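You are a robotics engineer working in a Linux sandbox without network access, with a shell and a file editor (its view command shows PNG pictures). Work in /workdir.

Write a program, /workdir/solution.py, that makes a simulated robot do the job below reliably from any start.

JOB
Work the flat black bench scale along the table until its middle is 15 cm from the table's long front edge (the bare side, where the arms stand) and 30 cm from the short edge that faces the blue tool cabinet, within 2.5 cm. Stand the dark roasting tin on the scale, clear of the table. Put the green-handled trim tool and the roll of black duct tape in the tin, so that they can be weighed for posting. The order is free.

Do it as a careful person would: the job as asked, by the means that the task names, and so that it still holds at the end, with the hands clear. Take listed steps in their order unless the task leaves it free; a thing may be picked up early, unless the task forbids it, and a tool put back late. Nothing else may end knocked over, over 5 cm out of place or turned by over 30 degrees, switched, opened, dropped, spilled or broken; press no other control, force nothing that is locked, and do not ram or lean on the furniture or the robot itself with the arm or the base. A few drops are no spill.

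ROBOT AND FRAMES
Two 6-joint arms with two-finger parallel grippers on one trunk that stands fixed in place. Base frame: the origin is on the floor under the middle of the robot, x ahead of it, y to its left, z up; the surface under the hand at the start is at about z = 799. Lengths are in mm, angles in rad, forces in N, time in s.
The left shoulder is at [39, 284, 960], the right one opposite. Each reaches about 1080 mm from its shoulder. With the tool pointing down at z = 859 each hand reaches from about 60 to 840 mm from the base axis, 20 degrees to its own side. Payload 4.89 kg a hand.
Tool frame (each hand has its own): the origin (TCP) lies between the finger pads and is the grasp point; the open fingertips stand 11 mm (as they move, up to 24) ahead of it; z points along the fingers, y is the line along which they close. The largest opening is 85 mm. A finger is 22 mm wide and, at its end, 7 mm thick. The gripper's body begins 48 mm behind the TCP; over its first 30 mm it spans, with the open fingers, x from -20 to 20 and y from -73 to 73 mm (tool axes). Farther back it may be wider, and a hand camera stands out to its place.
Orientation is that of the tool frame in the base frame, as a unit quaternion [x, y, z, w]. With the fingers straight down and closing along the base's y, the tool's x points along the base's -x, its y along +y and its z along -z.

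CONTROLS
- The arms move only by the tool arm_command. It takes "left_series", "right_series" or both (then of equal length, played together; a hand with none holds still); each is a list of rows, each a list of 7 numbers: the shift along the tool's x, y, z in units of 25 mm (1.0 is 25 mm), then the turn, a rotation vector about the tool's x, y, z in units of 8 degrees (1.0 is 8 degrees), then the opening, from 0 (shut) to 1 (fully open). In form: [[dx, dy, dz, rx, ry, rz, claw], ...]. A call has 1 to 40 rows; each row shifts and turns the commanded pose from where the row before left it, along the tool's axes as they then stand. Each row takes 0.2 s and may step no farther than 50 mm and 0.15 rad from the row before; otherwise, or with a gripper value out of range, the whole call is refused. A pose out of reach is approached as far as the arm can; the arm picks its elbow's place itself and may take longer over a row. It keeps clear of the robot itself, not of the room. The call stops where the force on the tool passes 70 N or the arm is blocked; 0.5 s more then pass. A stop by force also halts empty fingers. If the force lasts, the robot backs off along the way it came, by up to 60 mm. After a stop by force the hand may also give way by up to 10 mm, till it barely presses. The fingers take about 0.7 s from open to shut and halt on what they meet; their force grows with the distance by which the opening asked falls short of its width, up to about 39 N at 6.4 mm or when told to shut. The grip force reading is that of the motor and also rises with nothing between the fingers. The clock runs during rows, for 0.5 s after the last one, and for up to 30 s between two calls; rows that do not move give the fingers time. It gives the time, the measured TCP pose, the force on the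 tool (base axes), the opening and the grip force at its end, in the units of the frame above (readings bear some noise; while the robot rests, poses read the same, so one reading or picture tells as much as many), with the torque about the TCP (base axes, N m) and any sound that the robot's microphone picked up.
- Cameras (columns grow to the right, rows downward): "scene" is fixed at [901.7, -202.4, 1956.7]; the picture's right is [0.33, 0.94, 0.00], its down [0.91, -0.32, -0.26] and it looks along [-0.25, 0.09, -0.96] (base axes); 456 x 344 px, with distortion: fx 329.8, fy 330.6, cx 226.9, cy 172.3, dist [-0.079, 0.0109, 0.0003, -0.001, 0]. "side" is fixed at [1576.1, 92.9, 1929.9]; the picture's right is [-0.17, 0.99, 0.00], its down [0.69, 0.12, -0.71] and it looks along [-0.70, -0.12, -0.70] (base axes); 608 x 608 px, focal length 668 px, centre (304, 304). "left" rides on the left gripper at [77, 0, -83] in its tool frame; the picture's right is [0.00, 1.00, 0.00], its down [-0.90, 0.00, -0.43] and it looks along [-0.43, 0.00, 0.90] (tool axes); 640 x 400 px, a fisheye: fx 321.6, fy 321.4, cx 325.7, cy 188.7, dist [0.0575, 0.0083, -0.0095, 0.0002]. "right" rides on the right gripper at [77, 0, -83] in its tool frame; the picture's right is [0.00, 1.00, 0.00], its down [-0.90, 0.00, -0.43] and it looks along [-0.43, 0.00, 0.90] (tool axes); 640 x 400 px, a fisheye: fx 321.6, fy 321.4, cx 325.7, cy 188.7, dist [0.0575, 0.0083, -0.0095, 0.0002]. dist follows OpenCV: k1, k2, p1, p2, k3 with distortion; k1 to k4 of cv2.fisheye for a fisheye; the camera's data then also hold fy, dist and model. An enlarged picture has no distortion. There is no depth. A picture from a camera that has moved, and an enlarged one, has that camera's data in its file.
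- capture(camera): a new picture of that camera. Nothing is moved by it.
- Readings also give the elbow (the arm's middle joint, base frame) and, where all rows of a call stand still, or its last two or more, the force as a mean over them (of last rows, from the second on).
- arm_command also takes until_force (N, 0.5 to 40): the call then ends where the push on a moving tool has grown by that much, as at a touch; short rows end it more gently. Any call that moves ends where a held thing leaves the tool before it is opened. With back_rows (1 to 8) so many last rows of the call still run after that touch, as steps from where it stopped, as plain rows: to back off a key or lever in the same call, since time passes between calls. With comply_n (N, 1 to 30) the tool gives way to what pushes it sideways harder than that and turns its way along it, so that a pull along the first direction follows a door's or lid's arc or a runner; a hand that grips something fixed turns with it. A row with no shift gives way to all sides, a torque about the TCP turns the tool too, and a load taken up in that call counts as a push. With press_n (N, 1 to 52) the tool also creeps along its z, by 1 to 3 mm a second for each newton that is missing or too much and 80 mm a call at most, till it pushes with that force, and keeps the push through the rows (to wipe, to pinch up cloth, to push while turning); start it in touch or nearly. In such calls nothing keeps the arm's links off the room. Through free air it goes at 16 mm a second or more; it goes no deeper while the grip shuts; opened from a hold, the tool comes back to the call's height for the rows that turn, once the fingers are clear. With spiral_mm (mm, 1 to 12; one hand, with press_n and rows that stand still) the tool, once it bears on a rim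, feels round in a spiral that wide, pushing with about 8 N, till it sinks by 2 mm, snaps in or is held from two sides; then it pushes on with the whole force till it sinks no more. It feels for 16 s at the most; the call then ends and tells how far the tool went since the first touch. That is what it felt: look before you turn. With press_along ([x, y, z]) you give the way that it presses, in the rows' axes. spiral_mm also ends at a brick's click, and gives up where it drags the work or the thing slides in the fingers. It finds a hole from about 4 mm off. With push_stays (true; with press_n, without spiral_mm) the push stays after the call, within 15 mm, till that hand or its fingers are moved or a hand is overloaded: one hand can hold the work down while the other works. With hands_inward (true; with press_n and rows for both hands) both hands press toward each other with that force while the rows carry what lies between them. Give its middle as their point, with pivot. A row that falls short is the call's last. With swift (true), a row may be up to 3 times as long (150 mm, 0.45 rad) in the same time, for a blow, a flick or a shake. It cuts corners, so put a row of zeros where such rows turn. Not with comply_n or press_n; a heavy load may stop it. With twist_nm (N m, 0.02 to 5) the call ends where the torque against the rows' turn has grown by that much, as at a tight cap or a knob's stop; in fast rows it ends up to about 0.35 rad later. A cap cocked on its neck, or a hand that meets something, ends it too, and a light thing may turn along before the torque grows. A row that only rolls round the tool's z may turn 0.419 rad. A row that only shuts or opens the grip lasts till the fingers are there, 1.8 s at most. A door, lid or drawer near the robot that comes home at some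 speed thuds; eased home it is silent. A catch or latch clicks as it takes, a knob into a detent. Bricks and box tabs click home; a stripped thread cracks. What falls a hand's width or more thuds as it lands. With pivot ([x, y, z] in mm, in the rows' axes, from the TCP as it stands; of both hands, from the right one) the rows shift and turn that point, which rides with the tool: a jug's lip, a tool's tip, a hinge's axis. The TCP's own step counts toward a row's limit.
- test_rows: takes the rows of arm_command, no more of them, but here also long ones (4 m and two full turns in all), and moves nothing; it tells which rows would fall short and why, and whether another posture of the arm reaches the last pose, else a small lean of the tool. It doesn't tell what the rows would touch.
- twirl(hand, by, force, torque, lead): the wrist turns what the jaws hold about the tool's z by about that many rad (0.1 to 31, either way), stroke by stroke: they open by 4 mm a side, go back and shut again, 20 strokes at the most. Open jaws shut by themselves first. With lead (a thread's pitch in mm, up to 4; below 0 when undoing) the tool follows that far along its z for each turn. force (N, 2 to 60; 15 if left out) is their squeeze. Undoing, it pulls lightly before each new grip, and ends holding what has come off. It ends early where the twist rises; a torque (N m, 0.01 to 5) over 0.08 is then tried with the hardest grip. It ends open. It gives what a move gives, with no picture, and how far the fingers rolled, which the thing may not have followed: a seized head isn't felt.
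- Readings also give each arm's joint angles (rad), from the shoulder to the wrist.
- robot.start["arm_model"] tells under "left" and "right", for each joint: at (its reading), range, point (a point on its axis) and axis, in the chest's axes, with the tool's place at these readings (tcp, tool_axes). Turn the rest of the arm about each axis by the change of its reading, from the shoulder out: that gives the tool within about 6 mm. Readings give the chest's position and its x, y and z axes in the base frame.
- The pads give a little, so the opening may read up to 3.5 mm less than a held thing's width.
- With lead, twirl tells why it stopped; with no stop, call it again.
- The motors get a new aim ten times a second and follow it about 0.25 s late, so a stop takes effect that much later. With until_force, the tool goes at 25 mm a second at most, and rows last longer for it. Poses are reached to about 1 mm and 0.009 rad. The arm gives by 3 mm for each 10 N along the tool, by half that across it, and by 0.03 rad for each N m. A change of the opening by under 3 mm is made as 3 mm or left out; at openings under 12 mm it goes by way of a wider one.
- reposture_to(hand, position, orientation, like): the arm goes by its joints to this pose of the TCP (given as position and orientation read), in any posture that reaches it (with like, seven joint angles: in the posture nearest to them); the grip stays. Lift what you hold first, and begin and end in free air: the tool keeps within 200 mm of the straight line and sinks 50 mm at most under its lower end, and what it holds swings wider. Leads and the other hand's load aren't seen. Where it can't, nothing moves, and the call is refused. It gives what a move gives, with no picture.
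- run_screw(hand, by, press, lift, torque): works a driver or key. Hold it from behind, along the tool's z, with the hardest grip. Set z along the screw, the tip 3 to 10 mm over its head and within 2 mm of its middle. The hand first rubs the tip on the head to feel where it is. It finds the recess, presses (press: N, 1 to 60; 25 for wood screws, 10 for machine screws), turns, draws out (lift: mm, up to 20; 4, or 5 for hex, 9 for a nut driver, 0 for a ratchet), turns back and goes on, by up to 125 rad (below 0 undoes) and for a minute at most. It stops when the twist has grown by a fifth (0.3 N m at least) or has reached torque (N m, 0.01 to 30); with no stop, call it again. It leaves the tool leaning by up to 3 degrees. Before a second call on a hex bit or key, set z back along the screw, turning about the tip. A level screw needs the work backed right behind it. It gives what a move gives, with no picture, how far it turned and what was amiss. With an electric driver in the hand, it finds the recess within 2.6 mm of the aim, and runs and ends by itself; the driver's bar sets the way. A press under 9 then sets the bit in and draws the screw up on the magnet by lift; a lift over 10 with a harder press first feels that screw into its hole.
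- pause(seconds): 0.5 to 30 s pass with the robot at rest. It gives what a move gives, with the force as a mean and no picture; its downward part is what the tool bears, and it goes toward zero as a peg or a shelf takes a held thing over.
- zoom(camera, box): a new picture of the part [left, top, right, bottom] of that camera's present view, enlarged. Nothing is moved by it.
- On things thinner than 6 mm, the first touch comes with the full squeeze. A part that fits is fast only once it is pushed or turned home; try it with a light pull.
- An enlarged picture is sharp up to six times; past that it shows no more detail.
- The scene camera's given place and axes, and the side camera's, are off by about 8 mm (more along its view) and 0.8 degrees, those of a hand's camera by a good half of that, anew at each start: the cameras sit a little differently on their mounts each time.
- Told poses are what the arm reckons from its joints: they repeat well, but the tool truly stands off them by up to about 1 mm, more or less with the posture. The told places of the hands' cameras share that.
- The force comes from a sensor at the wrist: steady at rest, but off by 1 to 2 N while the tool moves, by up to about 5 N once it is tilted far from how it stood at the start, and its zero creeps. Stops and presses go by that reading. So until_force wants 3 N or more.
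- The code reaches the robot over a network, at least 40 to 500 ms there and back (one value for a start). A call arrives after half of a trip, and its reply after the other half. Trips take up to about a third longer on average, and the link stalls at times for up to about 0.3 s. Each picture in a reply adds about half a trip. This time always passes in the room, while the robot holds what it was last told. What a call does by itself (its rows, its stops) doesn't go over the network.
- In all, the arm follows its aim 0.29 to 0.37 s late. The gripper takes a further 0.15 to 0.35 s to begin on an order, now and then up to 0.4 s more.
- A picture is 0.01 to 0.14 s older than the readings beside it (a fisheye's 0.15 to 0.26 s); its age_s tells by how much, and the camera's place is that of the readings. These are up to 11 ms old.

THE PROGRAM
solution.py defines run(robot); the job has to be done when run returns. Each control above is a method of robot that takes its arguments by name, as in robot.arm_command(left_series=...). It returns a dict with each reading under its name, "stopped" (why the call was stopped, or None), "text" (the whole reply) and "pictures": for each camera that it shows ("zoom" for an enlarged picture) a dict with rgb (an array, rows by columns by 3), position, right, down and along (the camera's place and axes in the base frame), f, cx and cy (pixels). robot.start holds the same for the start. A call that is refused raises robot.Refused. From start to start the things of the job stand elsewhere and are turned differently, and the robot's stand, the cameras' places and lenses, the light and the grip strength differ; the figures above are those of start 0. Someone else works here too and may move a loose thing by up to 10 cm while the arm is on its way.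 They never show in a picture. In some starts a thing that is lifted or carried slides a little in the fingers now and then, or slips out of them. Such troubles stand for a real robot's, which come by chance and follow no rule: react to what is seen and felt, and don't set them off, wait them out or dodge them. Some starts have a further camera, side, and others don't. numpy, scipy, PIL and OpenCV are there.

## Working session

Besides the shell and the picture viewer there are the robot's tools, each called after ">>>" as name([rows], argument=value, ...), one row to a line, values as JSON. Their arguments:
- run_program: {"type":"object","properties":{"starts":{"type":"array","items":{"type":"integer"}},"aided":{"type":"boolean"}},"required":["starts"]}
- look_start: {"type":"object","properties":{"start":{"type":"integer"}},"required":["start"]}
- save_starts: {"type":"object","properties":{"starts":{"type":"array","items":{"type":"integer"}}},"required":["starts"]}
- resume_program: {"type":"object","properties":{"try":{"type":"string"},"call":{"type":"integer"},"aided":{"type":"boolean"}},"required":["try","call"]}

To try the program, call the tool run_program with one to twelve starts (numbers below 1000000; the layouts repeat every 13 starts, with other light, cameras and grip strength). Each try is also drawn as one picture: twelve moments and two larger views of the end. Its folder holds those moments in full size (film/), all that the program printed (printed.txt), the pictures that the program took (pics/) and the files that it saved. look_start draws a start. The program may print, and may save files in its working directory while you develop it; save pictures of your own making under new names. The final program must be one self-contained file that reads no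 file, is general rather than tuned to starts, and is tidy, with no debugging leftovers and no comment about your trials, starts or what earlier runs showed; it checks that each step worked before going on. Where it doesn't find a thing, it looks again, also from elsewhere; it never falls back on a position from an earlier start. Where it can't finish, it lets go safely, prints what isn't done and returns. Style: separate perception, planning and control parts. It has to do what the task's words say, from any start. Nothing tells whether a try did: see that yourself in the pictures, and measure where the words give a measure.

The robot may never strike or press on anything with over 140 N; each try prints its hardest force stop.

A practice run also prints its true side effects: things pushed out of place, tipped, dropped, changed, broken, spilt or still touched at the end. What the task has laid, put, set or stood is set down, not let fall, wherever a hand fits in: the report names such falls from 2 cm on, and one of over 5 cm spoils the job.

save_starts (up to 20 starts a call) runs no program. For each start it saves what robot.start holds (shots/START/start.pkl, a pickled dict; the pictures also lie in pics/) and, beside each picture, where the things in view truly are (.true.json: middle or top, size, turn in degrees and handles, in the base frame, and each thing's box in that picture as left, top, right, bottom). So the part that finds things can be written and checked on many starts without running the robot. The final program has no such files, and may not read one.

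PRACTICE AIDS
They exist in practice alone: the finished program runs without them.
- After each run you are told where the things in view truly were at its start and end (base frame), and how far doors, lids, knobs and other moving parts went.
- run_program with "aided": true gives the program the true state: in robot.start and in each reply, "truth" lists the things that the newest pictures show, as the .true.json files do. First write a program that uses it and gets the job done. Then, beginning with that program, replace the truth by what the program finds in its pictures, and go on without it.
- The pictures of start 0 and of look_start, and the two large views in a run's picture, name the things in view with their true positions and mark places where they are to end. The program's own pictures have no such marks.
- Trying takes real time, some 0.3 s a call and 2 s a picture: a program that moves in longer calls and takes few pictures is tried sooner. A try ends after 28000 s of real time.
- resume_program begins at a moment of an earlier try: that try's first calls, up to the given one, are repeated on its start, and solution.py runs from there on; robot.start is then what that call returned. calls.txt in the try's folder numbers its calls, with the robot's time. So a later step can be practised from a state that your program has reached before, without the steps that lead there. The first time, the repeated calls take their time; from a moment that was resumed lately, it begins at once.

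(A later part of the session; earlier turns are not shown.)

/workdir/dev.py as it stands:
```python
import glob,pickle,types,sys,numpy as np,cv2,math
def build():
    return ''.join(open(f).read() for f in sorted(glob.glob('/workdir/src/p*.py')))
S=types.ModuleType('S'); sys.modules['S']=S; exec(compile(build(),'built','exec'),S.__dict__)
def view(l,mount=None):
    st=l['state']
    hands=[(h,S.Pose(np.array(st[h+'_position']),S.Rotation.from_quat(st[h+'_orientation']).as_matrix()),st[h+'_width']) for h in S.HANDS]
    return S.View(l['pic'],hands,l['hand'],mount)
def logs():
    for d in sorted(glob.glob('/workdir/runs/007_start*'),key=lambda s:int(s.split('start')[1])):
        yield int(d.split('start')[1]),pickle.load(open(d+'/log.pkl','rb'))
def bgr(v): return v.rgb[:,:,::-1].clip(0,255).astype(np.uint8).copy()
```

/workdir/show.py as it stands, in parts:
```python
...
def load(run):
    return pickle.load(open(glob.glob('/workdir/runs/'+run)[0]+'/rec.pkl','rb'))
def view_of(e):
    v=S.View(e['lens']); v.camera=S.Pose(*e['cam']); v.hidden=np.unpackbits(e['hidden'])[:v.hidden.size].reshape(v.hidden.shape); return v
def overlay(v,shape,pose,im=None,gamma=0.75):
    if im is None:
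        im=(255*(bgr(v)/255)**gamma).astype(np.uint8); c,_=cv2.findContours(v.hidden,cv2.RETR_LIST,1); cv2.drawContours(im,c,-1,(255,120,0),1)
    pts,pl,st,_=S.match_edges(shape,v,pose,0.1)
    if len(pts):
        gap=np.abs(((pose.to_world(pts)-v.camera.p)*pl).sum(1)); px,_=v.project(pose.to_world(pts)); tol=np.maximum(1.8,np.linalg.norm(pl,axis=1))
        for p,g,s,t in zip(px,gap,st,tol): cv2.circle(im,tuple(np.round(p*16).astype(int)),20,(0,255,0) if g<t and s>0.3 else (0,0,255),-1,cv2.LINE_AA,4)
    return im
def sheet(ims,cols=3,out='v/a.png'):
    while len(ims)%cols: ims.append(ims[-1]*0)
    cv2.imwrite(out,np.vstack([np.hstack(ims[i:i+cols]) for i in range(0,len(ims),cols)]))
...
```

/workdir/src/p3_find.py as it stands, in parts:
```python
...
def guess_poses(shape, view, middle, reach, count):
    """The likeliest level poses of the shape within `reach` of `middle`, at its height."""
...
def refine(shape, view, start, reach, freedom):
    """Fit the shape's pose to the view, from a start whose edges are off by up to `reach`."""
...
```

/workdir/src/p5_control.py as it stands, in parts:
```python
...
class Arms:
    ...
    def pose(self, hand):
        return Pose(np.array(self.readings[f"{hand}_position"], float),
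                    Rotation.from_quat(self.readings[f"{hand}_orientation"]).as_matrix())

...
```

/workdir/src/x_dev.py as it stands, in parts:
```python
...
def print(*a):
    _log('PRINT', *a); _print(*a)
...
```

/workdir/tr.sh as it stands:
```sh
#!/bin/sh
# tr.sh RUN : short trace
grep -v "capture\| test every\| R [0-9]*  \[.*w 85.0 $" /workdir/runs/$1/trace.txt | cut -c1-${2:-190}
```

View /workdir/runs/010_start1/film.png

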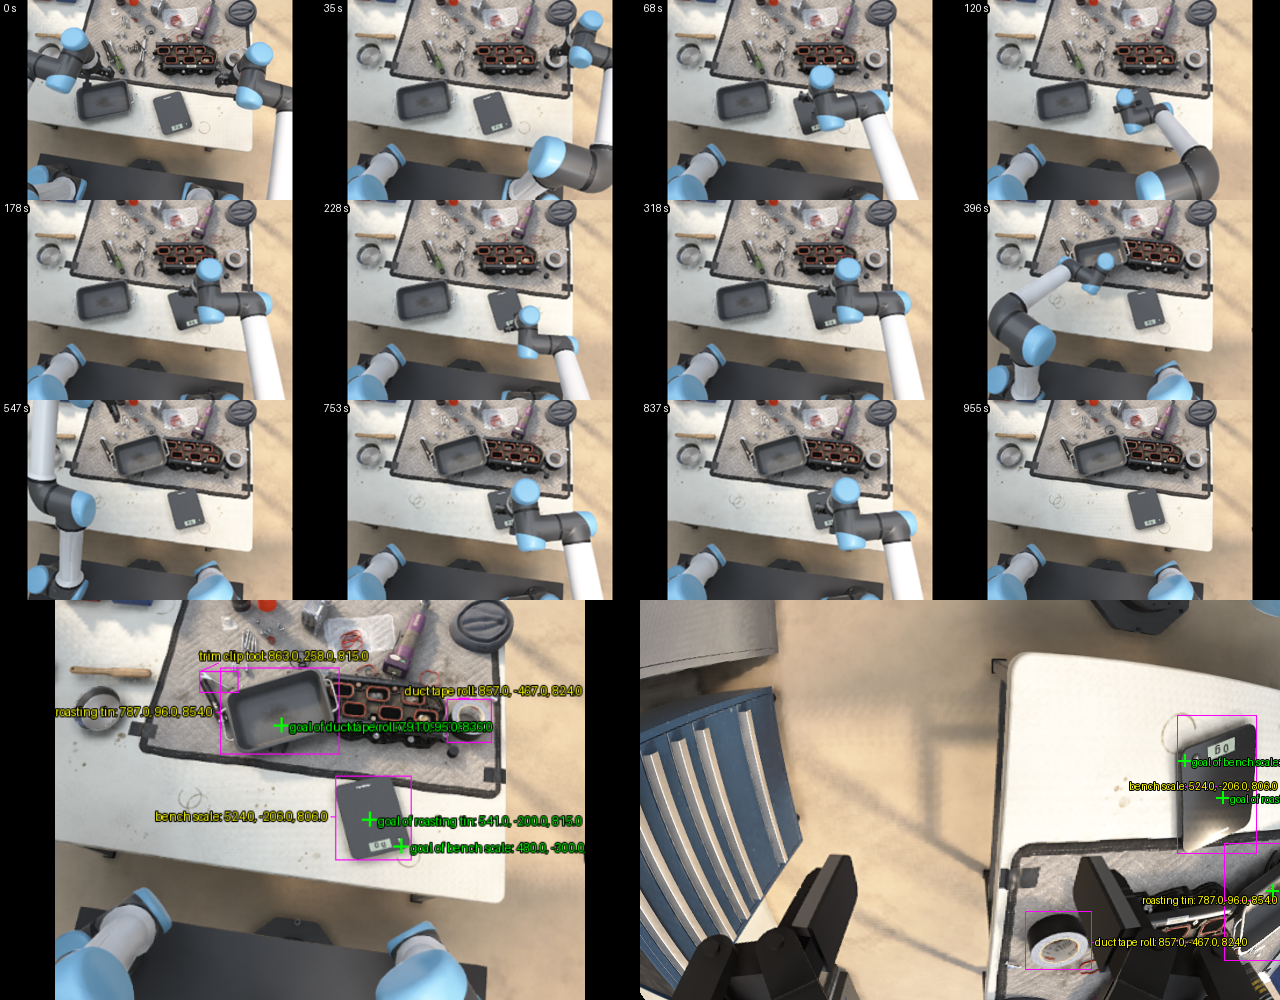

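```bash
cd /workdir && ./tr.sh 010_start2 175 | sed -n 11,200p | grep -v "confirm d.* scale\|search30 scale" ; cat > t9.py <<'EOF'
from show import *
ims=[]
for run in ('010_start1','010_start3','010_start2'):
    rec,seen=load(run); e=[e for e in seen if 'corner' in e['shape']][0]; v=view_of(e); im=None
    for g in S.guess_poses(S.CORNER,v,np.array([350,-600,799.]),300,6):
        s=S.refine(S.CORNER,v,g,7,S.STANDING); print(run,np.round(s.pose.p),round(s.fit,2),round(s.seen,2))
        if s.fit>0.7: im=overlay(v,S.CORNER,s.pose,im)
    ims.append(im)
sheet(ims)
EOF
python3 t9.py
```

```text
  47.4     search300 table's corner (383.2 -598.9 799.2 y0.1 t0.2) fit 1.00 seen 0.84 
  52.0 #27 R 16  [462.7, -509.7, 855.6] y0 l0 F [-0.1, 0.1, 1.0] T [-0.02, -0.02, 0.01] w 85.3 
  56.3 #28 R 29 uf4.0 [463.2, -510.2, 807.9] y0 l0 F [-0.3, -0.7, 0.9] T [0.11, -0.05, -0.01] w 85.3 stopped in row 18 (right hand): the force on the tool change
  56.3     mount left [1.2 0.1 0.2] [ 0.16 -0.71 -0.06] 800.0
  56.3     mount right [ 1.6  3.1 -7.6] [0.43 0.11 0.02] 800.0
  56.3     search300 table's corner (382.1 -600.1 797.3 y0.1 t0.1) fit 1.00 seen 0.81 
  56.3     search420 scale (536.6 -159.4 815.1 y24.7 t0.2) fit 1.00 seen 0.73 TRUE [535.0, -160.0, 806.0] y-65.0 t0 z[797.0, 815.0]
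  56.3     search420 tape (941.6 -449.2 851.9 y0.0 t0.8) fit 1.00 seen 1.00 TRUE [943.0, -449.0, 824.0] y-90.0 t0 z[800.0, 849.0]
  56.3     search420 tin (523.2 416.1 847.1 y-1.6 t0.1) fit 0.94 seen 0.82 TRUE [524.0, 417.0, 822.0] y-92.0 t0 z[797.0, 847.0]
  56.3     search420 trim tool (783.5 216.0 815.7 y31.4 t0.3) fit 0.91 seen 1.00 TRUE [836.0, 248.0, 813.0] y-90.0 t2 z[794.0, 832.0]
  64.0 #29 R 13  [513.2, -158.6, 1086.9] y-0 l0 F [-0.3, 0.0, -0.2] T [0.01, -0.04, 0.0] w 85.3 
  69.8 #33 R 16  [491.7, -66.0, 907.7] y115 l0 F [0.3, 0.2, 0.8] T [-0.03, 0.04, 0.0] w 85.3 
  72.2 #36 R 1  [491.7, -68.1, 906.7] y115 l0 F [0.2, -0.3, -0.1] T [0.04, 0.04, -0.01] w 85.3 
  79.2 #37 R 31 uf4.0 [491.9, -67.5, 813.5] y115 l0 F [0.0, -0.4, 0.7] T [0.06, -0.01, 0.0] w 85.3 
  87.8 #40 R 32 uf30.0 [531.3, -154.4, 813.7] y115 l0 F [-0.8, 3.3, 0.3] T [-0.11, 0.07, -0.02] w 85.3 
  89.6 #41 R 5  [528.2, -148.3, 906.6] y115 l0 F [-0.1, 0.2, 0.3] T [-0.04, -0.01, -0.01] w 85.3 
  93.6 #42 R 16  [548.6, -237.7, 1087.7] y-0 l0 F [0.4, 0.2, 0.0] T [-0.04, 0.05, 0.0] w 85.3 
  97.5 #46 R 6  [687.1, -187.9, 906.1] y25 l0 F [-0.6, -0.1, 0.5] T [0.02, -0.08, 0.0] w 85.3 
  99.9 #49 R 1  [689.6, -187.8, 907.1] y25 l0 F [-0.7, -0.4, 0.2] T [0.05, -0.11, 0.0] w 85.3 
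 107.1 #50 R 32 uf4.0 [690.0, -187.9, 814.7] y25 l0 F [-0.2, 0.1, 0.3] T [0.0, -0.03, 0.0] w 85.3 
 113.9 #53 R 23 uf30.0 [627.6, -216.7, 815.2] y25 l0 F [2.1, 1.3, 0.3] T [0.0, -0.09, -0.01] w 85.3 
 115.7 #54 R 5  [634.3, -213.7, 906.6] y25 l0 F [-0.2, 0.0, 0.3] T [0.01, -0.02, -0.01] w 85.3 
 117.7 #55 R 6  [493.9, -267.3, 1087.7] y0 l0 F [-0.4, -0.1, -0.1] T [0.0, -0.07, 0.0] w 85.3 
 123.6 #59 R 16  [473.5, -172.2, 906.7] y115 l0 F [-0.8, -0.3, 0.3] T [0.02, -0.11, 0.0] w 85.3 
 126.0 #62 R 1  [473.6, -174.3, 907.0] y115 l0 F [-0.2, -0.5, 0.2] T [0.07, -0.02, 0.0] w 85.3 
 133.2 #63 R 32 uf4.0 [473.6, -173.8, 813.7] y115 l0 F [-0.9, -0.5, 0.7] T [0.08, -0.12, -0.01] w 85.3 
 138.4 #66 R 15 uf30.0 [491.5, -212.8, 813.9] y115 l0 F [-1.3, 1.9, 0.3] T [-0.01, -0.04, -0.03] w 85.3 
 140.2 #67 R 5  [487.8, -206.2, 907.6] y115 l0 F [-0.1, -0.7, 0.1] T [0.09, -0.02, 0.0] w 85.3 
 144.2 #68 R 16  [509.7, -298.8, 1087.7] y0 l0 F [0.3, -0.6, 0.4] T [0.08, 0.05, -0.01] w 85.3 
 148.6 #71 R 9  [399.5, -660.1, 1150.5] y-0 l0 F [0.3, -0.8, 0.3] T [0.12, 0.03, -0.01] w 85.3 
 150.2 #72 L 4  [492.0, 416.1, 1147.6] y0 l0 F [0.0, 0.3, 0.3] T [-0.06, -0.03, -0.01] w 85.3 
 151.3     search30 tin (523.3 416.1 847.1 y-1.6 t0.1) fit 1.00 seen 1.00 TRUE [524.0, 417.0, 822.0] y-92.0 t0 z[797.0, 847.0]
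 153.6 #76 L 1  [492.0, 416.2, 1147.6] y0 l0 F [-0.2, 0.3, 0.4] T [-0.05, -0.04, -0.01] w 46.4 
 157.3 #77 L 15  [408.8, 420.1, 907.0] y-92 l17 F [0.5, 0.2, -0.3] T [-0.01, 0.05, 0.0] w 46.4 
 158.5     confirm d1.1 tin (523.1 417.2 847.2 y-1.2 t0.3) fit 0.86 seen 0.47 TRUE [524.0, 417.0, 822.0] y-92.0 t0 z[797.0, 847.0]
 159.8 #80 L 1  [408.7, 420.0, 907.1] y-92 l17 F [0.0, 0.1, -0.3] T [0.01, -0.02, -0.01] w 46.4 
 165.8 #81 L 26 uf4.0 [431.6, 420.1, 832.9] y-91 l17 F [0.4, -0.1, -0.1] T [0.02, 0.04, 0.01] w 46.4 
 166.9     confirm d0.5 tin (523.6 417.2 846.4 y-1.5 t0.4) fit 0.78 seen 0.28 TRUE [524.0, 417.0, 822.0] y-92.0 t0 z[797.0, 847.0]
 168.8 #84 L 1  [431.9, 420.0, 832.8] y-91 l18 F [1.7, -0.7, -0.5] T [0.1, -0.1, -0.04] w 12.4 
 171.4 #85 L 25  [433.5, 235.3, 876.8] y-91 l23 F [0.2, -0.5, -0.6] T [0.06, 0.0, 0.02] w 0.0 stopped in row 10 (left hand): the held thing left the tool;
 171.4 PRINT Looking again: the tin slipped out of the fingers.
 175.6 #86 L 17  [399.5, 560.3, 1149.5] y0 l0 F [0.0, -0.2, 0.3] T [0.04, -0.01, 0.0] w 0.0 
 178.2 #87 R 9  [508.6, -299.5, 1087.7] y0 l0 F [0.3, -0.1, 0.5] T [0.02, 0.02, 0.0] w 85.3 
 182.3 #90 R 9  [397.7, -660.0, 1149.1] y-0 l0 F [0.0, -0.2, 0.0] T [0.02, 0.01, -0.01] w 85.3 
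 184.7 #91 L 8  [492.0, 231.7, 1148.7] y-0 l0 F [0.1, 0.0, 0.1] T [-0.01, 0.0, 0.0] w 0.0 
 185.9     search30 tin (494.0 246.6 847.2 y96.6 t0.2) fit 0.46 seen 0.74 TRUE [536.0, 301.0, 822.0] y-83.0 t0 z[797.0, 847.0]
 185.9     search190 tin (535.4 299.9 847.4 y6.7 t0.2) fit 0.99 seen 0.94 TRUE [536.0, 301.0, 822.0] y-83.0 t0 z[797.0, 847.0]
 188.3 #95 L 1  [492.1, 232.2, 1148.7] y-0 l0 F [-0.3, 0.0, 0.2] T [0.01, -0.05, 0.0] w 45.9 
 191.9 #96 L 14  [421.1, 286.3, 907.1] y-83 l17 F [0.4, -0.1, -0.6] T [0.03, 0.02, 0.01] w 45.9 
 193.1     confirm d1.0 tin (535.5 300.9 847.3 y7.0 t0.2) fit 0.80 seen 0.47 TRUE [536.0, 301.0, 822.0] y-83.0 t0 z[797.0, 847.0]
 194.3 #99 L 1  [421.9, 287.1, 906.3] y-83 l17 F [0.3, -0.2, -0.6] T [0.03, 0.02, 0.01] w 45.9 
 198.8 #100 L 26 uf4.0 [435.5, 288.8, 860.0] y-83 l17 F [0.6, -0.1, -0.3] T [0.01, 0.03, 0.01] w 45.9 stopped in row 19 (left hand): the force on the tool changed
 199.9     confirm d0.9 tin (536.3 301.0 847.4 y6.5 t0.2) fit 0.25 seen 0.41 TRUE [556.0, 367.0, 822.0] y-84.0 t0 z[797.0, 847.0]
 199.9 PRINT Looking again: the tin is no longer where it was seen.
 204.2 #103 L 16  [402.1, 561.0, 1149.6] y-0 l1 F [0.1, -0.2, -0.1] T [0.01, 0.01, -0.01] w 45.9 
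 206.8 #104 R 9  [508.5, -299.9, 1087.1] y-0 l0 F [0.7, 0.0, 0.2] T [0.02, 0.09, 0.0] w 85.3 
 211.0 #107 R 9  [401.7, -660.8, 1150.6] y0 l0 F [0.2, 0.5, 0.6] T [-0.08, 0.03, -0.01] w 85.3 
 213.2 #108 L 7  [504.4, 299.6, 1147.8] y-0 l0 F [0.4, -0.3, -0.1] T [0.04, 0.04, -0.02] w 45.9 
 214.3     search30 tin (555.5 366.3 848.0 y6.5 t0.7) fit 0.91 seen 0.98 TRUE [556.0, 367.0, 822.0] y-84.0 t0 z[797.0, 847.0]
 218.5 #112 L 14  [441.5, 354.1, 907.3] y-83 l17 F [0.5, -0.6, -0.5] T [0.08, 0.03, 0.02] w 45.9 
 219.6     confirm d1.6 tin (555.3 367.9 847.5 y6.9 t0.4) fit 0.91 seen 0.47 TRUE [556.0, 367.0, 822.0] y-84.0 t0 z[797.0, 847.0]
 220.9 #115 L 1  [442.3, 354.7, 907.1] y-84 l17 F [0.2, -0.6, -0.2] T [0.07, 0.02, 0.02] w 45.9 
 226.9 #116 L 26 uf4.0 [463.2, 357.8, 834.8] y-83 l17 F [0.1, -0.3, -0.1] T [0.05, 0.01, 0.01] w 45.9 
 228.0     confirm d0.5 tin (555.7 367.9 848.3 y6.5 t0.9) fit 0.60 seen 0.27 TRUE [556.0, 367.0, 822.0] y-84.0 t0 z[797.0, 847.0]
 229.9 #119 L 1  [463.6, 357.8, 834.8] y-83 l17 F [2.4, -0.1, -0.1] T [0.01, 0.04, -0.04] w 12.4 
 232.2 #120 L 20  [448.8, 208.8, 878.0] y-83 l23 F [0.5, -0.2, -0.6] T [0.03, 0.04, 0.02] w 0.0 stopped in row 9 (left hand): the held thing left the tool; 
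 232.2 PRINT Looking again: the tin slipped out of the fingers.
 236.2 #121 L 16  [400.0, 560.2, 1150.0] y-0 l0 F [0.0, -0.3, 0.0] T [0.03, 0.0, 0.0] w 0.0 
 238.8 #122 R 9  [508.9, -299.8, 1087.9] y0 l0 F [0.9, -0.2, -0.8] T [0.04, 0.12, 0.0] w 85.3 
 243.0 #125 R 9  [398.6, -659.8, 1150.7] y-0 l0 F [0.3, 0.0, 0.7] T [0.0, 0.04, -0.02] w 85.3 
 245.3 #126 L 8  [507.6, 218.3, 1146.9] y-0 l0 F [-0.1, 0.4, -0.2] T [-0.09, -0.03, -0.01] w 0.0 
 246.5     search30 tin (565.1 228.5 850.6 y9.0 t0.1) fit 0.39 seen 0.89 TRUE [557.0, 291.0, 822.0] y-81.0 t0 z[797.0, 847.0]
 246.5     search190 tin (556.0 290.5 847.6 y8.7 t0.6) fit 0.92 seen 0.90 TRUE [557.0, 291.0, 822.0] y-81.0 t0 z[797.0, 847.0]
 248.9 #130 L 1  [507.8, 218.7, 1146.7] y-0 l0 F [-0.1, 0.6, -0.1] T [-0.09, -0.02, -0.01] w 45.9 
 252.5 #131 L 14  [443.2, 273.5, 906.7] y-81 l17 F [0.4, 0.1, 0.0] T [-0.01, 0.05, 0.0] w 45.9 
 253.6     confirm d0.8 tin (556.0 291.3 847.3 y8.8 t0.4) fit 0.81 seen 0.47 TRUE [557.0, 291.0, 822.0] y-81.0 t0 z[797.0, 847.0]
 254.9 #134 L 1  [443.1, 273.5, 906.8] y-81 l17 F [0.1, -0.1, -0.1] T [0.02, 0.01, 0.02] w 45.9 
 260.9 #135 L 26 uf4.0 [465.0, 277.3, 835.0] y-82 l17 F [0.2, -0.1, -0.3] T [0.01, 0.01, -0.01] w 45.9 
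 262.0     confirm d0.5 tin (556.5 291.4 846.8 y8.7 t0.3) fit 0.60 seen 0.29 TRUE [557.0, 291.0, 822.0] y-81.0 t0 z[797.0, 847.0]
 264.1 #138 L 1  [465.4, 277.3, 834.9] y-82 l17 F [1.7, 0.1, -0.4] T [0.01, -0.01, 0.02] w 12.4 
 268.3 #139 L 17  [441.4, 11.7, 877.4] y-66 l22 F [-0.3, 0.0, -6.9] T [-0.21, 0.44, -0.04] w 10.8 
 270.9 #140 R 9  [508.7, -299.9, 1087.9] y-0 l0 F [0.0, 0.1, -0.1] T [-0.01, 0.0, -0.01] w 85.3 
 274.9 #143 R 9  [401.7, -660.8, 1149.9] y0 l0 F [-0.3, -0.3, -0.2] T [0.03, -0.04, -0.01] w 85.3 
 276.0     held tin (525.1 53.4 878.1 y24.2 t2.8) fit 0.94 seen 0.29 TRUE [523.0, 48.0, 857.0] y-66.0 t4 z[826.0, 889.0]
 276.0         moved in hand [ 1.2  3.3 -8.1] [ 0.2  0.7 -0.2]
 291.0 #146 L 35 uf4.0 [471.7, -328.6, 875.7] y-65 l23 F [0.2, -0.1, -7.0] T [-0.19, 0.5, -0.01] w 10.8 
 293.7 #147 L 12 uf8.0 [471.2, -328.7, 853.9] y-65 l24 F [-0.5, -0.2, -2.0] T [0.01, -0.1, 0.0] w 11.6 stopped in row 10 (left hand): the force on the tool changed
 295.1 #148 L 1  [472.4, -328.4, 853.7] y-65 l23 F [-0.3, -0.1, -0.4] T [0.02, -0.06, -0.01] w 45.6 
 297.1 #149 L 6  [452.1, -338.1, 907.0] y-65 l23 F [0.2, -0.5, -0.9] T [0.11, -0.01, 0.0] w 45.6 
 302.4 #150 L 22  [397.1, 560.4, 1146.7] y0 l0 F [-0.3, 0.0, 0.0] T [-0.01, -0.05, 0.0] w 45.6 
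 305.1 #151 R 9  [523.8, -289.5, 1166.8] y-0 l0 F [-0.2, -0.3, 0.7] T [0.05, -0.05, 0.01] w 85.3 
 306.2     search30 tin (553.2 -292.3 867.5 y24.6 t0.5) fit 0.92 seen 1.00 TRUE [554.0, -292.0, 840.0] y-65.0 t0 z[815.0, 865.0]
 309.5 #154 R 9  [400.8, -660.7, 1150.9] y0 l0 F [0.2, -0.9, 0.3] T [0.11, 0.03, 0.0] w 85.3 
 313.6 #155 L 12  [779.6, 215.9, 1019.9] y0 l0 F [-0.3, 0.3, -0.1] T [-0.06, -0.04, 0.0] w 45.6 
 314.8     search30 trim tool (783.3 215.7 815.6 y31.8 t0.1) fit 0.96 seen 0.78 TRUE [836.0, 248.0, 813.0] y-90.0 t2 z[794.0, 832.0]
 318.1 #159 L 1  [779.5, 215.8, 1019.8] y-0 l0 F [0.0, 0.4, -0.1] T [-0.06, -0.01, 0.0] w 48.9 
 320.1 #160 L 6  [775.4, 211.0, 907.5] y32 l0 F [0.1, -0.1, 0.6] T [-0.01, -0.01, 0.01] w 48.9 
 321.3     confirm d0.5 trim tool (783.8 215.6 815.8 y31.7 t0.1) fit 0.92 seen 1.00 TRUE [836.0, 248.0, 813.0] y-90.0 t2 z[794.0, 832.0]
 322.5 #163 L 1  [775.1, 209.7, 906.9] y32 l0 F [-0.2, -0.5, 0.1] T [0.07, -0.04, 0.02] w 48.9 
 328.7 #164 L 27 uf4.0 [775.7, 209.8, 826.0] y31 l0 F [0.0, -0.1, 0.3] T [0.0, -0.01, 0.01] w 48.9 
 329.9     confirm d0.2 trim tool (783.7 215.4 815.9 y31.8 t0.1) fit 0.85 seen 0.69 TRUE [836.0, 248.0, 813.0] y-90.0 t2 z[794.0, 832.0]
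 332.2 #167 L 1  [775.6, 209.9, 826.0] y31 l0 F [0.1, -0.4, 0.5] T [-0.02, 0.0, 0.0] w 34.3 
 333.8 #168 L 4  [774.9, 210.3, 920.3] y31 l0 F [0.0, -0.2, -1.6] T [0.01, 0.01, -0.01] w 34.3 
 334.9     held trim tool (782.9 214.8 911.3 y32.6 t2.4) fit 0.86 seen 0.62 TRUE [835.0, 248.0, 907.0] y-89.0 t2 z[888.0, 927.0]
 334.9         moved in hand [-0.6 -0.9  1.3] [0.9 2.4 0.8]
 343.2 #171 L 35  [513.9, -231.0, 919.0] y-82 l2 F [0.2, 0.1, -1.2] T [-0.01, 0.03, 0.0] w 34.3 
 344.3     held trim tool (515.8 -241.1 909.9 y-80.2 t1.6) fit 0.84 seen 0.58 TRUE [525.0, -302.0, 909.0] y158.0 t1 z[892.0, 925.0]
 344.3         moved in hand [ 0.8  0.7 -0.4] [1.3 0.7 0.2]
 344.3     confirm d1.2 tin (554.3 -291.9 867.0 y24.6 t0.3) fit 0.84 seen 0.51 TRUE [554.0, -292.0, 840.0] y-65.0 t0 z[815.0, 865.0]
 345.8 #174 L 1  [515.3, -229.6, 919.7] y-82 l4 F [-0.2, 0.1, -0.9] T [-0.01, -0.04, 0.01] w 34.3 
 351.9 #175 L 29 uf4.0 [515.0, -229.2, 845.3] y-82 l4 F [0.1, -0.2, 1.1] T [0.06, -0.01, 0.01] w 34.3 stopped in row 27 (left hand): the force on the tool changed
 353.1     held trim tool (516.8 -240.3 835.8 y-80.4 t0.4) fit 0.83 seen 0.59 TRUE [525.0, -301.0, 835.0] y157.0 t2 z[816.0, 855.0]
 353.1         moved in hand [ 0.7  0.2 -0.5] [ 0.1 -0.4  0.2]
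 354.9 #178 L 1  [515.0, -229.2, 845.4] y-82 l4 F [0.2, -0.1, 0.5] T [0.01, 0.01, 0.01] w 48.3 
 357.1 #179 L 7  [516.8, -225.6, 906.9] y-82 l4 F [-0.5, 0.1, 0.1] T [-0.03, -0.07, -0.01] w 48.3 
 361.9 #180 L 20  [399.1, 560.5, 1148.7] y-0 l0 F [-0.2, -0.5, 0.1] T [0.08, -0.05, 0.01] w 48.3 
 364.5 #181 R 9  [522.0, -291.8, 1167.9] y0 l0 F [-0.5, -0.5, 0.4] T [0.08, -0.1, 0.0] w 85.3 
 365.6     search30 tin (553.2 -292.1 867.4 y24.6 t0.4) fit 0.91 seen 1.00 TRUE [554.0, -292.0, 840.0] y-65.0 t0 z[815.0, 865.0]
 365.6     search30 trim tool (515.2 -241.2 835.0 y-81.5 t0.1) fit 0.92 seen 1.00 TRUE [525.0, -302.0, 832.0] y157.0 t2 z[813.0, 851.0]
 369.4 #184 R 10  [888.9, -446.7, 1040.5] y-0 l15 F [-0.2, -1.5, 0.5] T [0.23, -0.01, 0.06] w 85.3 
 370.6     search30 tape (941.4 -449.2 852.2 y-0.0 t0.2) fit 1.00 seen 1.00 TRUE [943.0, -449.0, 824.0] y-90.0 t0 z[800.0, 849.0]
 370.6 #187 test right hand would fall short: row 3, 5 (row 3: joint 3 at its end (1 is at the shoulder); short by 10.0 mm and 0.052 rad; another p
 370.6 #188 test right hand would fall short: row 4 (row 4: joint 3 at its end (1 is at the shoulder); short by 22.0 mm and 0.0 rad; another postur
 370.6 #189 test right hand would fall short: row 3, 4, 5 (row 3: joint 3 at its end (1 is at the shoulder); short by 19.0 mm and 0.122 rad; anothe
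 370.6 #190 test right hand would fall short: row 4, 5, 6 (row 4: joint 3 at its end (1 is at the shoulder); short by 27.0 mm and 0.209 rad; anothe
 373.2 #192 R 1  [888.9, -446.6, 1040.9] y0 l16 F [0.3, -1.5, 1.1] T [0.2, 0.08, 0.03] w 44.0 
 376.2 #193 R 11  [899.7, -425.1, 907.2] y60 l0 F [-0.3, 0.0, 0.5] T [0.0, -0.05, 0.0] w 44.0 
 377.4     confirm d1.6 tape (943.1 -449.4 852.1 y150.0 t0.2) fit 0.93 seen 0.76 TRUE [943.0, -449.0, 824.0] y-90.0 t0 z[800.0, 849.0]
 378.6 #196 R 1  [900.7, -425.5, 906.8] y60 l0 F [-0.2, -0.2, 0.7] T [0.02, -0.03, -0.01] w 44.0 
 383.8 #197 R 22 uf4.0 [901.1, -425.7, 841.2] y60 l0 F [0.4, -0.2, 0.8] T [0.02, 0.05, 0.01] w 44.0 
 384.9     confirm d0.4 tape (942.7 -449.4 852.1 y150.0 t0.3) fit 0.81 seen 0.64 TRUE [943.0, -449.0, 824.0] y-90.0 t0 z[800.0, 849.0]
 387.4 #200 R 1  [901.1, -425.5, 841.2] y60 l0 F [-0.1, 1.0, 1.0] T [-0.04, 0.0, 0.08] w 21.6 
 389.1 #201 R 4  [899.6, -424.9, 933.2] y60 l0 F [0.3, -0.3, -2.4] T [0.11, 0.16, -0.01] w 21.6 
 390.2     held tape (936.6 -448.3 950.0 y149.9 t3.4) fit 0.89 seen 0.51 TRUE [941.0, -449.0, 916.0] y-91.0 t1 z[891.0, 941.0]
 390.2         moved in hand [4.7 2.  6.1] [-0.1 -3.2  0.1]
 394.2 #204 R 13  [587.4, -303.7, 925.0] y15 l3 F [0.0, -0.6, -2.7] T [0.22, 0.04, -0.03] w 21.6 
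 395.3     held tape (600.1 -347.0 938.5 y105.3 t4.3) fit 0.92 seen 0.48 TRUE [601.0, -350.0, 910.0] y-136.0 t3 z[882.0, 939.0]
 395.3         moved in hand [-2.8 -1.9 -5.5] [ 2.3  3.8 -0. ]
 395.3     confirm d1.0 tin (554.1 -291.8 867.6 y24.2 t0.1) fit 0.91 seen 0.33 TRUE [554.0, -292.0, 840.0] y-65.0 t0 z[815.0, 865.0]
 396.9 #207 R 1  [585.6, -299.5, 933.2] y15 l2 F [0.3, -0.5, -2.5] T [0.2, 0.09, 0.0] w 21.6 
 403.0 #208 R 29 uf5.5 [587.0, -297.8, 860.5] y15 l2 F [0.0, -1.1, -1.3] T [0.15, -0.04, -0.03] w 21.6 stopped in row 27 (right hand): the force on the tool change
 404.4     held tape (598.2 -342.7 872.3 y104.7 t2.1) fit 0.91 seen 0.49 TRUE [599.0, -345.0, 844.0] y-136.0 t0 z[819.0, 868.0]
 404.4         moved in hand [ 0.7 -0.7  0.6] [1.9 0.3 0. ]
 406.1 #211 R 1  [586.3, -298.9, 860.3] y15 l2 F [-0.3, -0.2, 1.0] T [0.03, -0.03, 0.0] w 44.0 
 407.9 #212 R 5  [584.6, -299.7, 907.1] y15 l2 F [-0.3, -0.5, 0.1] T [0.07, -0.05, 0.0] w 44.0 
 410.1 #213 R 7  [521.0, -291.3, 1168.2] y-0 l0 F [-0.5, -0.1, -0.2] T [0.01, -0.07, -0.02] w 44.0 
 411.3     search30 tin (553.1 -292.4 867.4 y24.6 t0.4) fit 0.91 seen 0.92 TRUE [554.0, -292.0, 840.0] y-65.0 t0 z[815.0, 865.0]
 411.3     search30 tape (597.0 -344.9 873.9 y0.0 t0.7) fit 1.00 seen 1.00 TRUE [599.0, -345.0, 843.0] y-136.0 t0 z[819.0, 868.0]
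 411.3     search30 trim tool (515.2 -241.5 834.8 y-81.5 t0.2) fit 0.92 seen 0.92 TRUE [525.0, -302.0, 832.0] y157.0 t2 z[813.0, 851.0]
 416.0 #216 R 9  [401.2, -659.3, 1151.6] y-0 l0 F [-0.8, 0.0, 0.9] T [0.0, -0.13, 0.0] w 44.0 
 416.0 PRINT Done.
010_start1 [ 331. -601.  799.] 0.88 0.94
010_start1 [ 658. -570.  800.] 0.91 1.0
010_start1 [ 323. -599.  800.] 0.83 0.96
010_start1 [ 659. -603.  800.] 0.99 0.84
010_start1 [ 325. -386.  799.] 0.62 1.0
010_start1 [ 326. -350.  799.] 0.62 1.0
010_start3 [ 326. -648.  800.] 0.89 0.95
010_start3 [ 656. -613.  800.] 1.0 0.82
010_start3 [ 318. -431.  799.] 0.61 1.0
010_start3 [ 318. -395.  799.] 0.63 1.0
010_start3 [ 318. -336.  799.] 0.6 1.0
010_start3 [ 318. -368.  799.] 0.57 1.0
010_start2 [ 372. -599.  799.] 0.82 0.86
010_start2 [ 373. -396.  799.] 0.6 1.0
010_start2 [ 373. -352.  799.] 0.64 1.0
010_start2 [ 373. -298.  799.] 0.61 1.0
010_start2 [ 372. -466.  799.] 0.59 1.0
010_start2 [ 373. -331.  799.] 0.58 1.0
```

View /workdir/v/a.png

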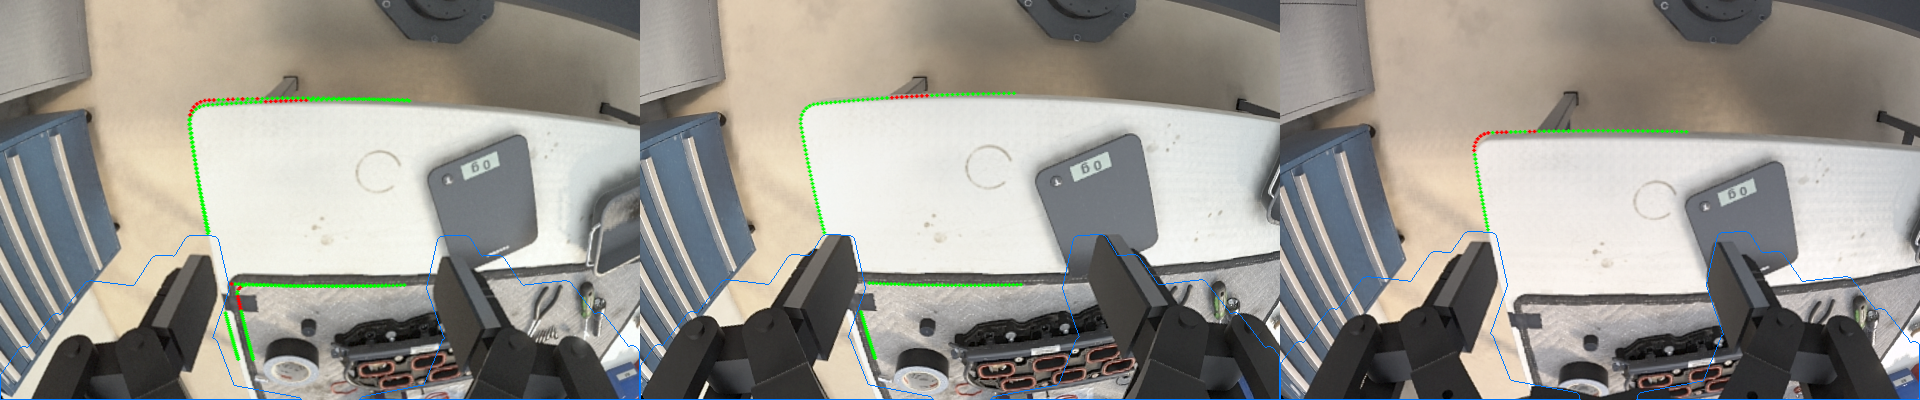

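```bash
cd /workdir && cat > t10.py <<'EOF'
from show import *
for run in ('008_start0','009_start0','010_start1','010_start2'):
    rec,seen=load(run)
    for k,(n,kw,r) in enumerate(rec):
        if n=='arm_command':
            h='left' if 'left_series' in kw else 'right'
            if kw[h+'_series'][0][6]==0 and h=='left': print(run,k,len(kw[h+'_series']),'w',r[h+'_width'],'ff',r[h+'_finger_force'],'z',r[h+'_position'][2],r[h+'_force'], (r['stopped'] or '')[:30])
rec,seen=load('010_start2'); print(rec[85][2]['text'][:900])
EOF
python3 t10.py; for r in 003 004 005 006; do echo == $r; grep -i "width\|w=" runs/${r}_start0/printed.txt | head -12 | cut -c1-220; done
```

```text
008_start0 135 1 w 10.5 ff 35.9 z 830.5 [-1.0, 1.6, 0.6] 
008_start0 136 18 w 11.2 ff 36.0 z 876.4 [-0.1, 2.1, -6.0] 
008_start0 140 9 w 11.2 ff 36.3 z 891.5 [0.1, 1.2, -6.3] 
008_start0 141 8 w 10.5 ff 36.0 z 830.2 [0.0, 1.9, -6.0] stopped in row 8 (left hand): 
008_start0 161 1 w 10.5 ff 36.2 z 830.8 [-1.8, 1.1, -0.3] 
008_start0 162 11 w 10.5 ff 37.9 z 875.7 [-0.5, 2.9, -6.3] 
008_start0 166 9 w 10.5 ff 37.2 z 887.0 [-1.0, 1.3, -6.3] 
008_start0 167 8 w 10.5 ff 36.0 z 831.6 [-0.2, 1.7, -5.0] stopped in row 8 (left hand): 
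008_start0 186 1 w 10.5 ff 35.2 z 830.3 [-0.5, -0.7, -1.5] 
008_start0 187 11 w 10.1 ff 37.8 z 874.4 [1.1, -1.2, -7.3] 
008_start0 191 9 w 10.1 ff 38.1 z 854.8 [1.3, -2.5, -7.8] 
008_start0 192 7 w 10.8 ff 35.9 z 828.7 [1.2, -2.5, -6.1] stopped in row 5 (left hand): 
008_start0 224 1 w 10.8 ff 38.9 z 839.9 [1.5, -1.6, 2.8] 
008_start0 225 10 w 10.8 ff 39.1 z 872.0 [1.2, -1.3, -7.0] 
008_start0 229 9 w 10.8 ff 39.4 z 841.2 [1.8, -2.0, -8.1] 
008_start0 230 7 w 10.8 ff 38.7 z 834.7 [2.6, -2.7, -6.0] stopped in row 2 (left hand): 
008_start0 250 1 w 10.5 ff 36.4 z 830.8 [0.2, 1.5, -0.4] 
008_start0 251 11 w 11.2 ff 38.9 z 877.1 [-0.9, 3.5, -2.3] 
008_start0 255 9 w 11.2 ff 38.7 z 873.7 [0.0, 2.6, -1.9] 
008_start0 256 6 w 11.2 ff 38.3 z 860.7 [0.6, 3.1, -2.2] stopped in row 3 (left hand): 
009_start0 86 1 w 11.9 ff 35.2 z 831.6 [-0.3, 2.3, 0.5] 
009_start0 87 18 w 11.5 ff 38.4 z 878.1 [0.1, 3.2, -3.1] 
009_start0 94 34 w 11.5 ff 38.9 z 878.1 [-0.1, 2.3, -2.4] stopped in row 2 (left hand): 
009_start0 95 9 w 11.5 ff 38.3 z 877.3 [0.2, 1.5, -2.2] 
009_start0 96 20 w 11.5 ff 38.8 z 862.3 [0.6, 3.1, -1.9] stopped in row 8 (left hand): 
009_start0 116 1 w 10.8 ff 36.3 z 830.9 [-1.4, 1.0, 0.2] 
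009_start0 117 11 w 10.5 ff 37.4 z 877.6 [-0.1, 2.8, -6.3] 
009_start0 124 34 w 11.2 ff 36.1 z 876.3 [-0.5, 2.4, -6.1] 
009_start0 127 1 w 11.2 ff 36.7 z 877.3 [-0.7, 2.6, -6.2] 
009_start0 128 13 w 11.2 ff 36.0 z 849.7 [-0.3, 2.6, -5.1] stopped in row 13 (left hand):
009_start0 148 1 w 33.6 ff 38.6 z 825.9 [-0.1, -0.3, -0.2] 
009_start0 149 4 w 33.6 ff 38.5 z 916.6 [0.2, 0.5, -1.7] 
009_start0 152 35 w 33.6 ff 38.9 z 916.8 [-0.6, 0.2, -2.1] 
009_start0 155 1 w 33.6 ff 38.6 z 917.5 [0.0, 0.7, -1.7] 
009_start0 156 30 w 33.6 ff 38.4 z 845.7 [0.2, -0.1, 0.1] stopped in row 27 (left hand):
010_start1 200 1 w 12.0 ff 20.3 z 835.0 [1.8, 0.1, 0.6] 
010_start1 201 17 w 10.8 ff 21.9 z 881.6 [-4.6, 7.2, -2.7] 
010_start1 208 39 w 11.2 ff 21.9 z 881.9 [0.2, 2.3, -3.5] stopped in row 2 (left hand): 
010_start1 209 2 w 10.8 ff 21.7 z 880.9 [-0.6, 2.7, -4.4] 
010_start1 210 19 w 11.2 ff 21.8 z 875.3 [-0.9, 2.1, -2.4] stopped in row 5 (left hand): 
010_start2 84 1 w 12.4 ff 19.9 z 832.8 [1.7, -0.7, -0.5] 
010_start2 85 25 w 0.0 ff 17.0 z 876.8 [0.2, -0.5, -0.6] stopped in row 10 (left hand):
010_start2 86 17 w 0.0 ff 16.3 z 1149.5 [0.0, -0.2, 0.3] 
010_start2 91 8 w 0.0 ff 16.5 z 1148.7 [0.1, 0.0, 0.1] 
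010_start2 119 1 w 12.4 ff 20.7 z 834.8 [2.4, -0.1, -0.1] 
010_start2 120 20 w 0.0 ff 15.8 z 878.0 [0.5, -0.2, -0.6] stopped in row 9 (left hand): 
010_start2 121 16 w 0.0 ff 15.5 z 1150.0 [0.0, -0.3, 0.0] 
010_start2 126 8 w 0.0 ff 16.2 z 1146.9 [-0.1, 0.4, -0.2] 
010_start2 138 1 w 12.4 ff 20.3 z 834.9 [1.7, 0.1, -0.4] 
010_start2 139 17 w 10.8 ff 22.9 z 877.4 [-0.3, 0.0, -6.9] 
010_start2 146 35 w 10.8 ff 22.5 z 875.7 [0.2, -0.1, -7.0] 
010_start2 147 12 w 11.6 ff 21.8 z 853.9 [-0.5, -0.2, -2.0] stopped in row 10 (left hand):
010_start2 167 1 w 34.3 ff 22.6 z 826.0 [0.1, -0.4, 0.5] 
010_start2 168 4 w 34.3 ff 23.0 z 920.3 [0.0, -0.2, -1.6] 
010_start2 171 35 w 34.3 ff 23.2 z 919.0 [0.2, 0.1, -1.2] 
010_start2 174 1 w 34.3 ff 22.8 z 919.7 [-0.2, 0.1, -0.9] 
010_start2 175 29 w 34.3 ff 22.5 z 845.3 [0.1, -0.2, 1.1] stopped in row 27 (left hand):
t: 171.4
left_position: [433.5, 235.3, 876.8]
left_orientation: [0.701, 0.684, 0.142, 0.142]
left_force: [0.2, -0.5, -0.6]
left_ft_torque: [0.06, 0.0, 0.02]
left_width: 0.0
left_finger_force: 17.0
left_joint angles: [0.169, -0.016, 0.0, 2.564, 2.948, 1.632, -1.438]
left_elbow: [52.0, 413.8, 1385.1]
right_position: [399.5, -660.2, 1150.4]
right_orientation: [0.002, 1.0, 0.001, -0.002]
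right_force: [0.3, 0.3, 0.3]
right_ft_torque: [-0.04, 0.05, 0.01]
right_width: 85.3
right_finger_force: 0.1
right_joint angles: [-0.942, -0.23, 0.0, 1.752, 1.52, 1.573, -0.939]
right_elbow: [8.9, -336.8, 1374.0]
left joints allow a turn about the tool's z of: [1.571, -4.363]
chest position: [0.0, -0.0, 960.0]
chest axes: [[1.0, 0.0, -0.0001], [0.0, 1.0, 0.0], [0.0001, 0.0, 1.0]]
stopped in row 10 (left hand): the held thing left the tool; the commanded pose is now the measured one
== 003
left_width: 10.1
right_width: 85.0
left_width: 10.5
right_width: 85.0
== 004
== 005
== 006
```

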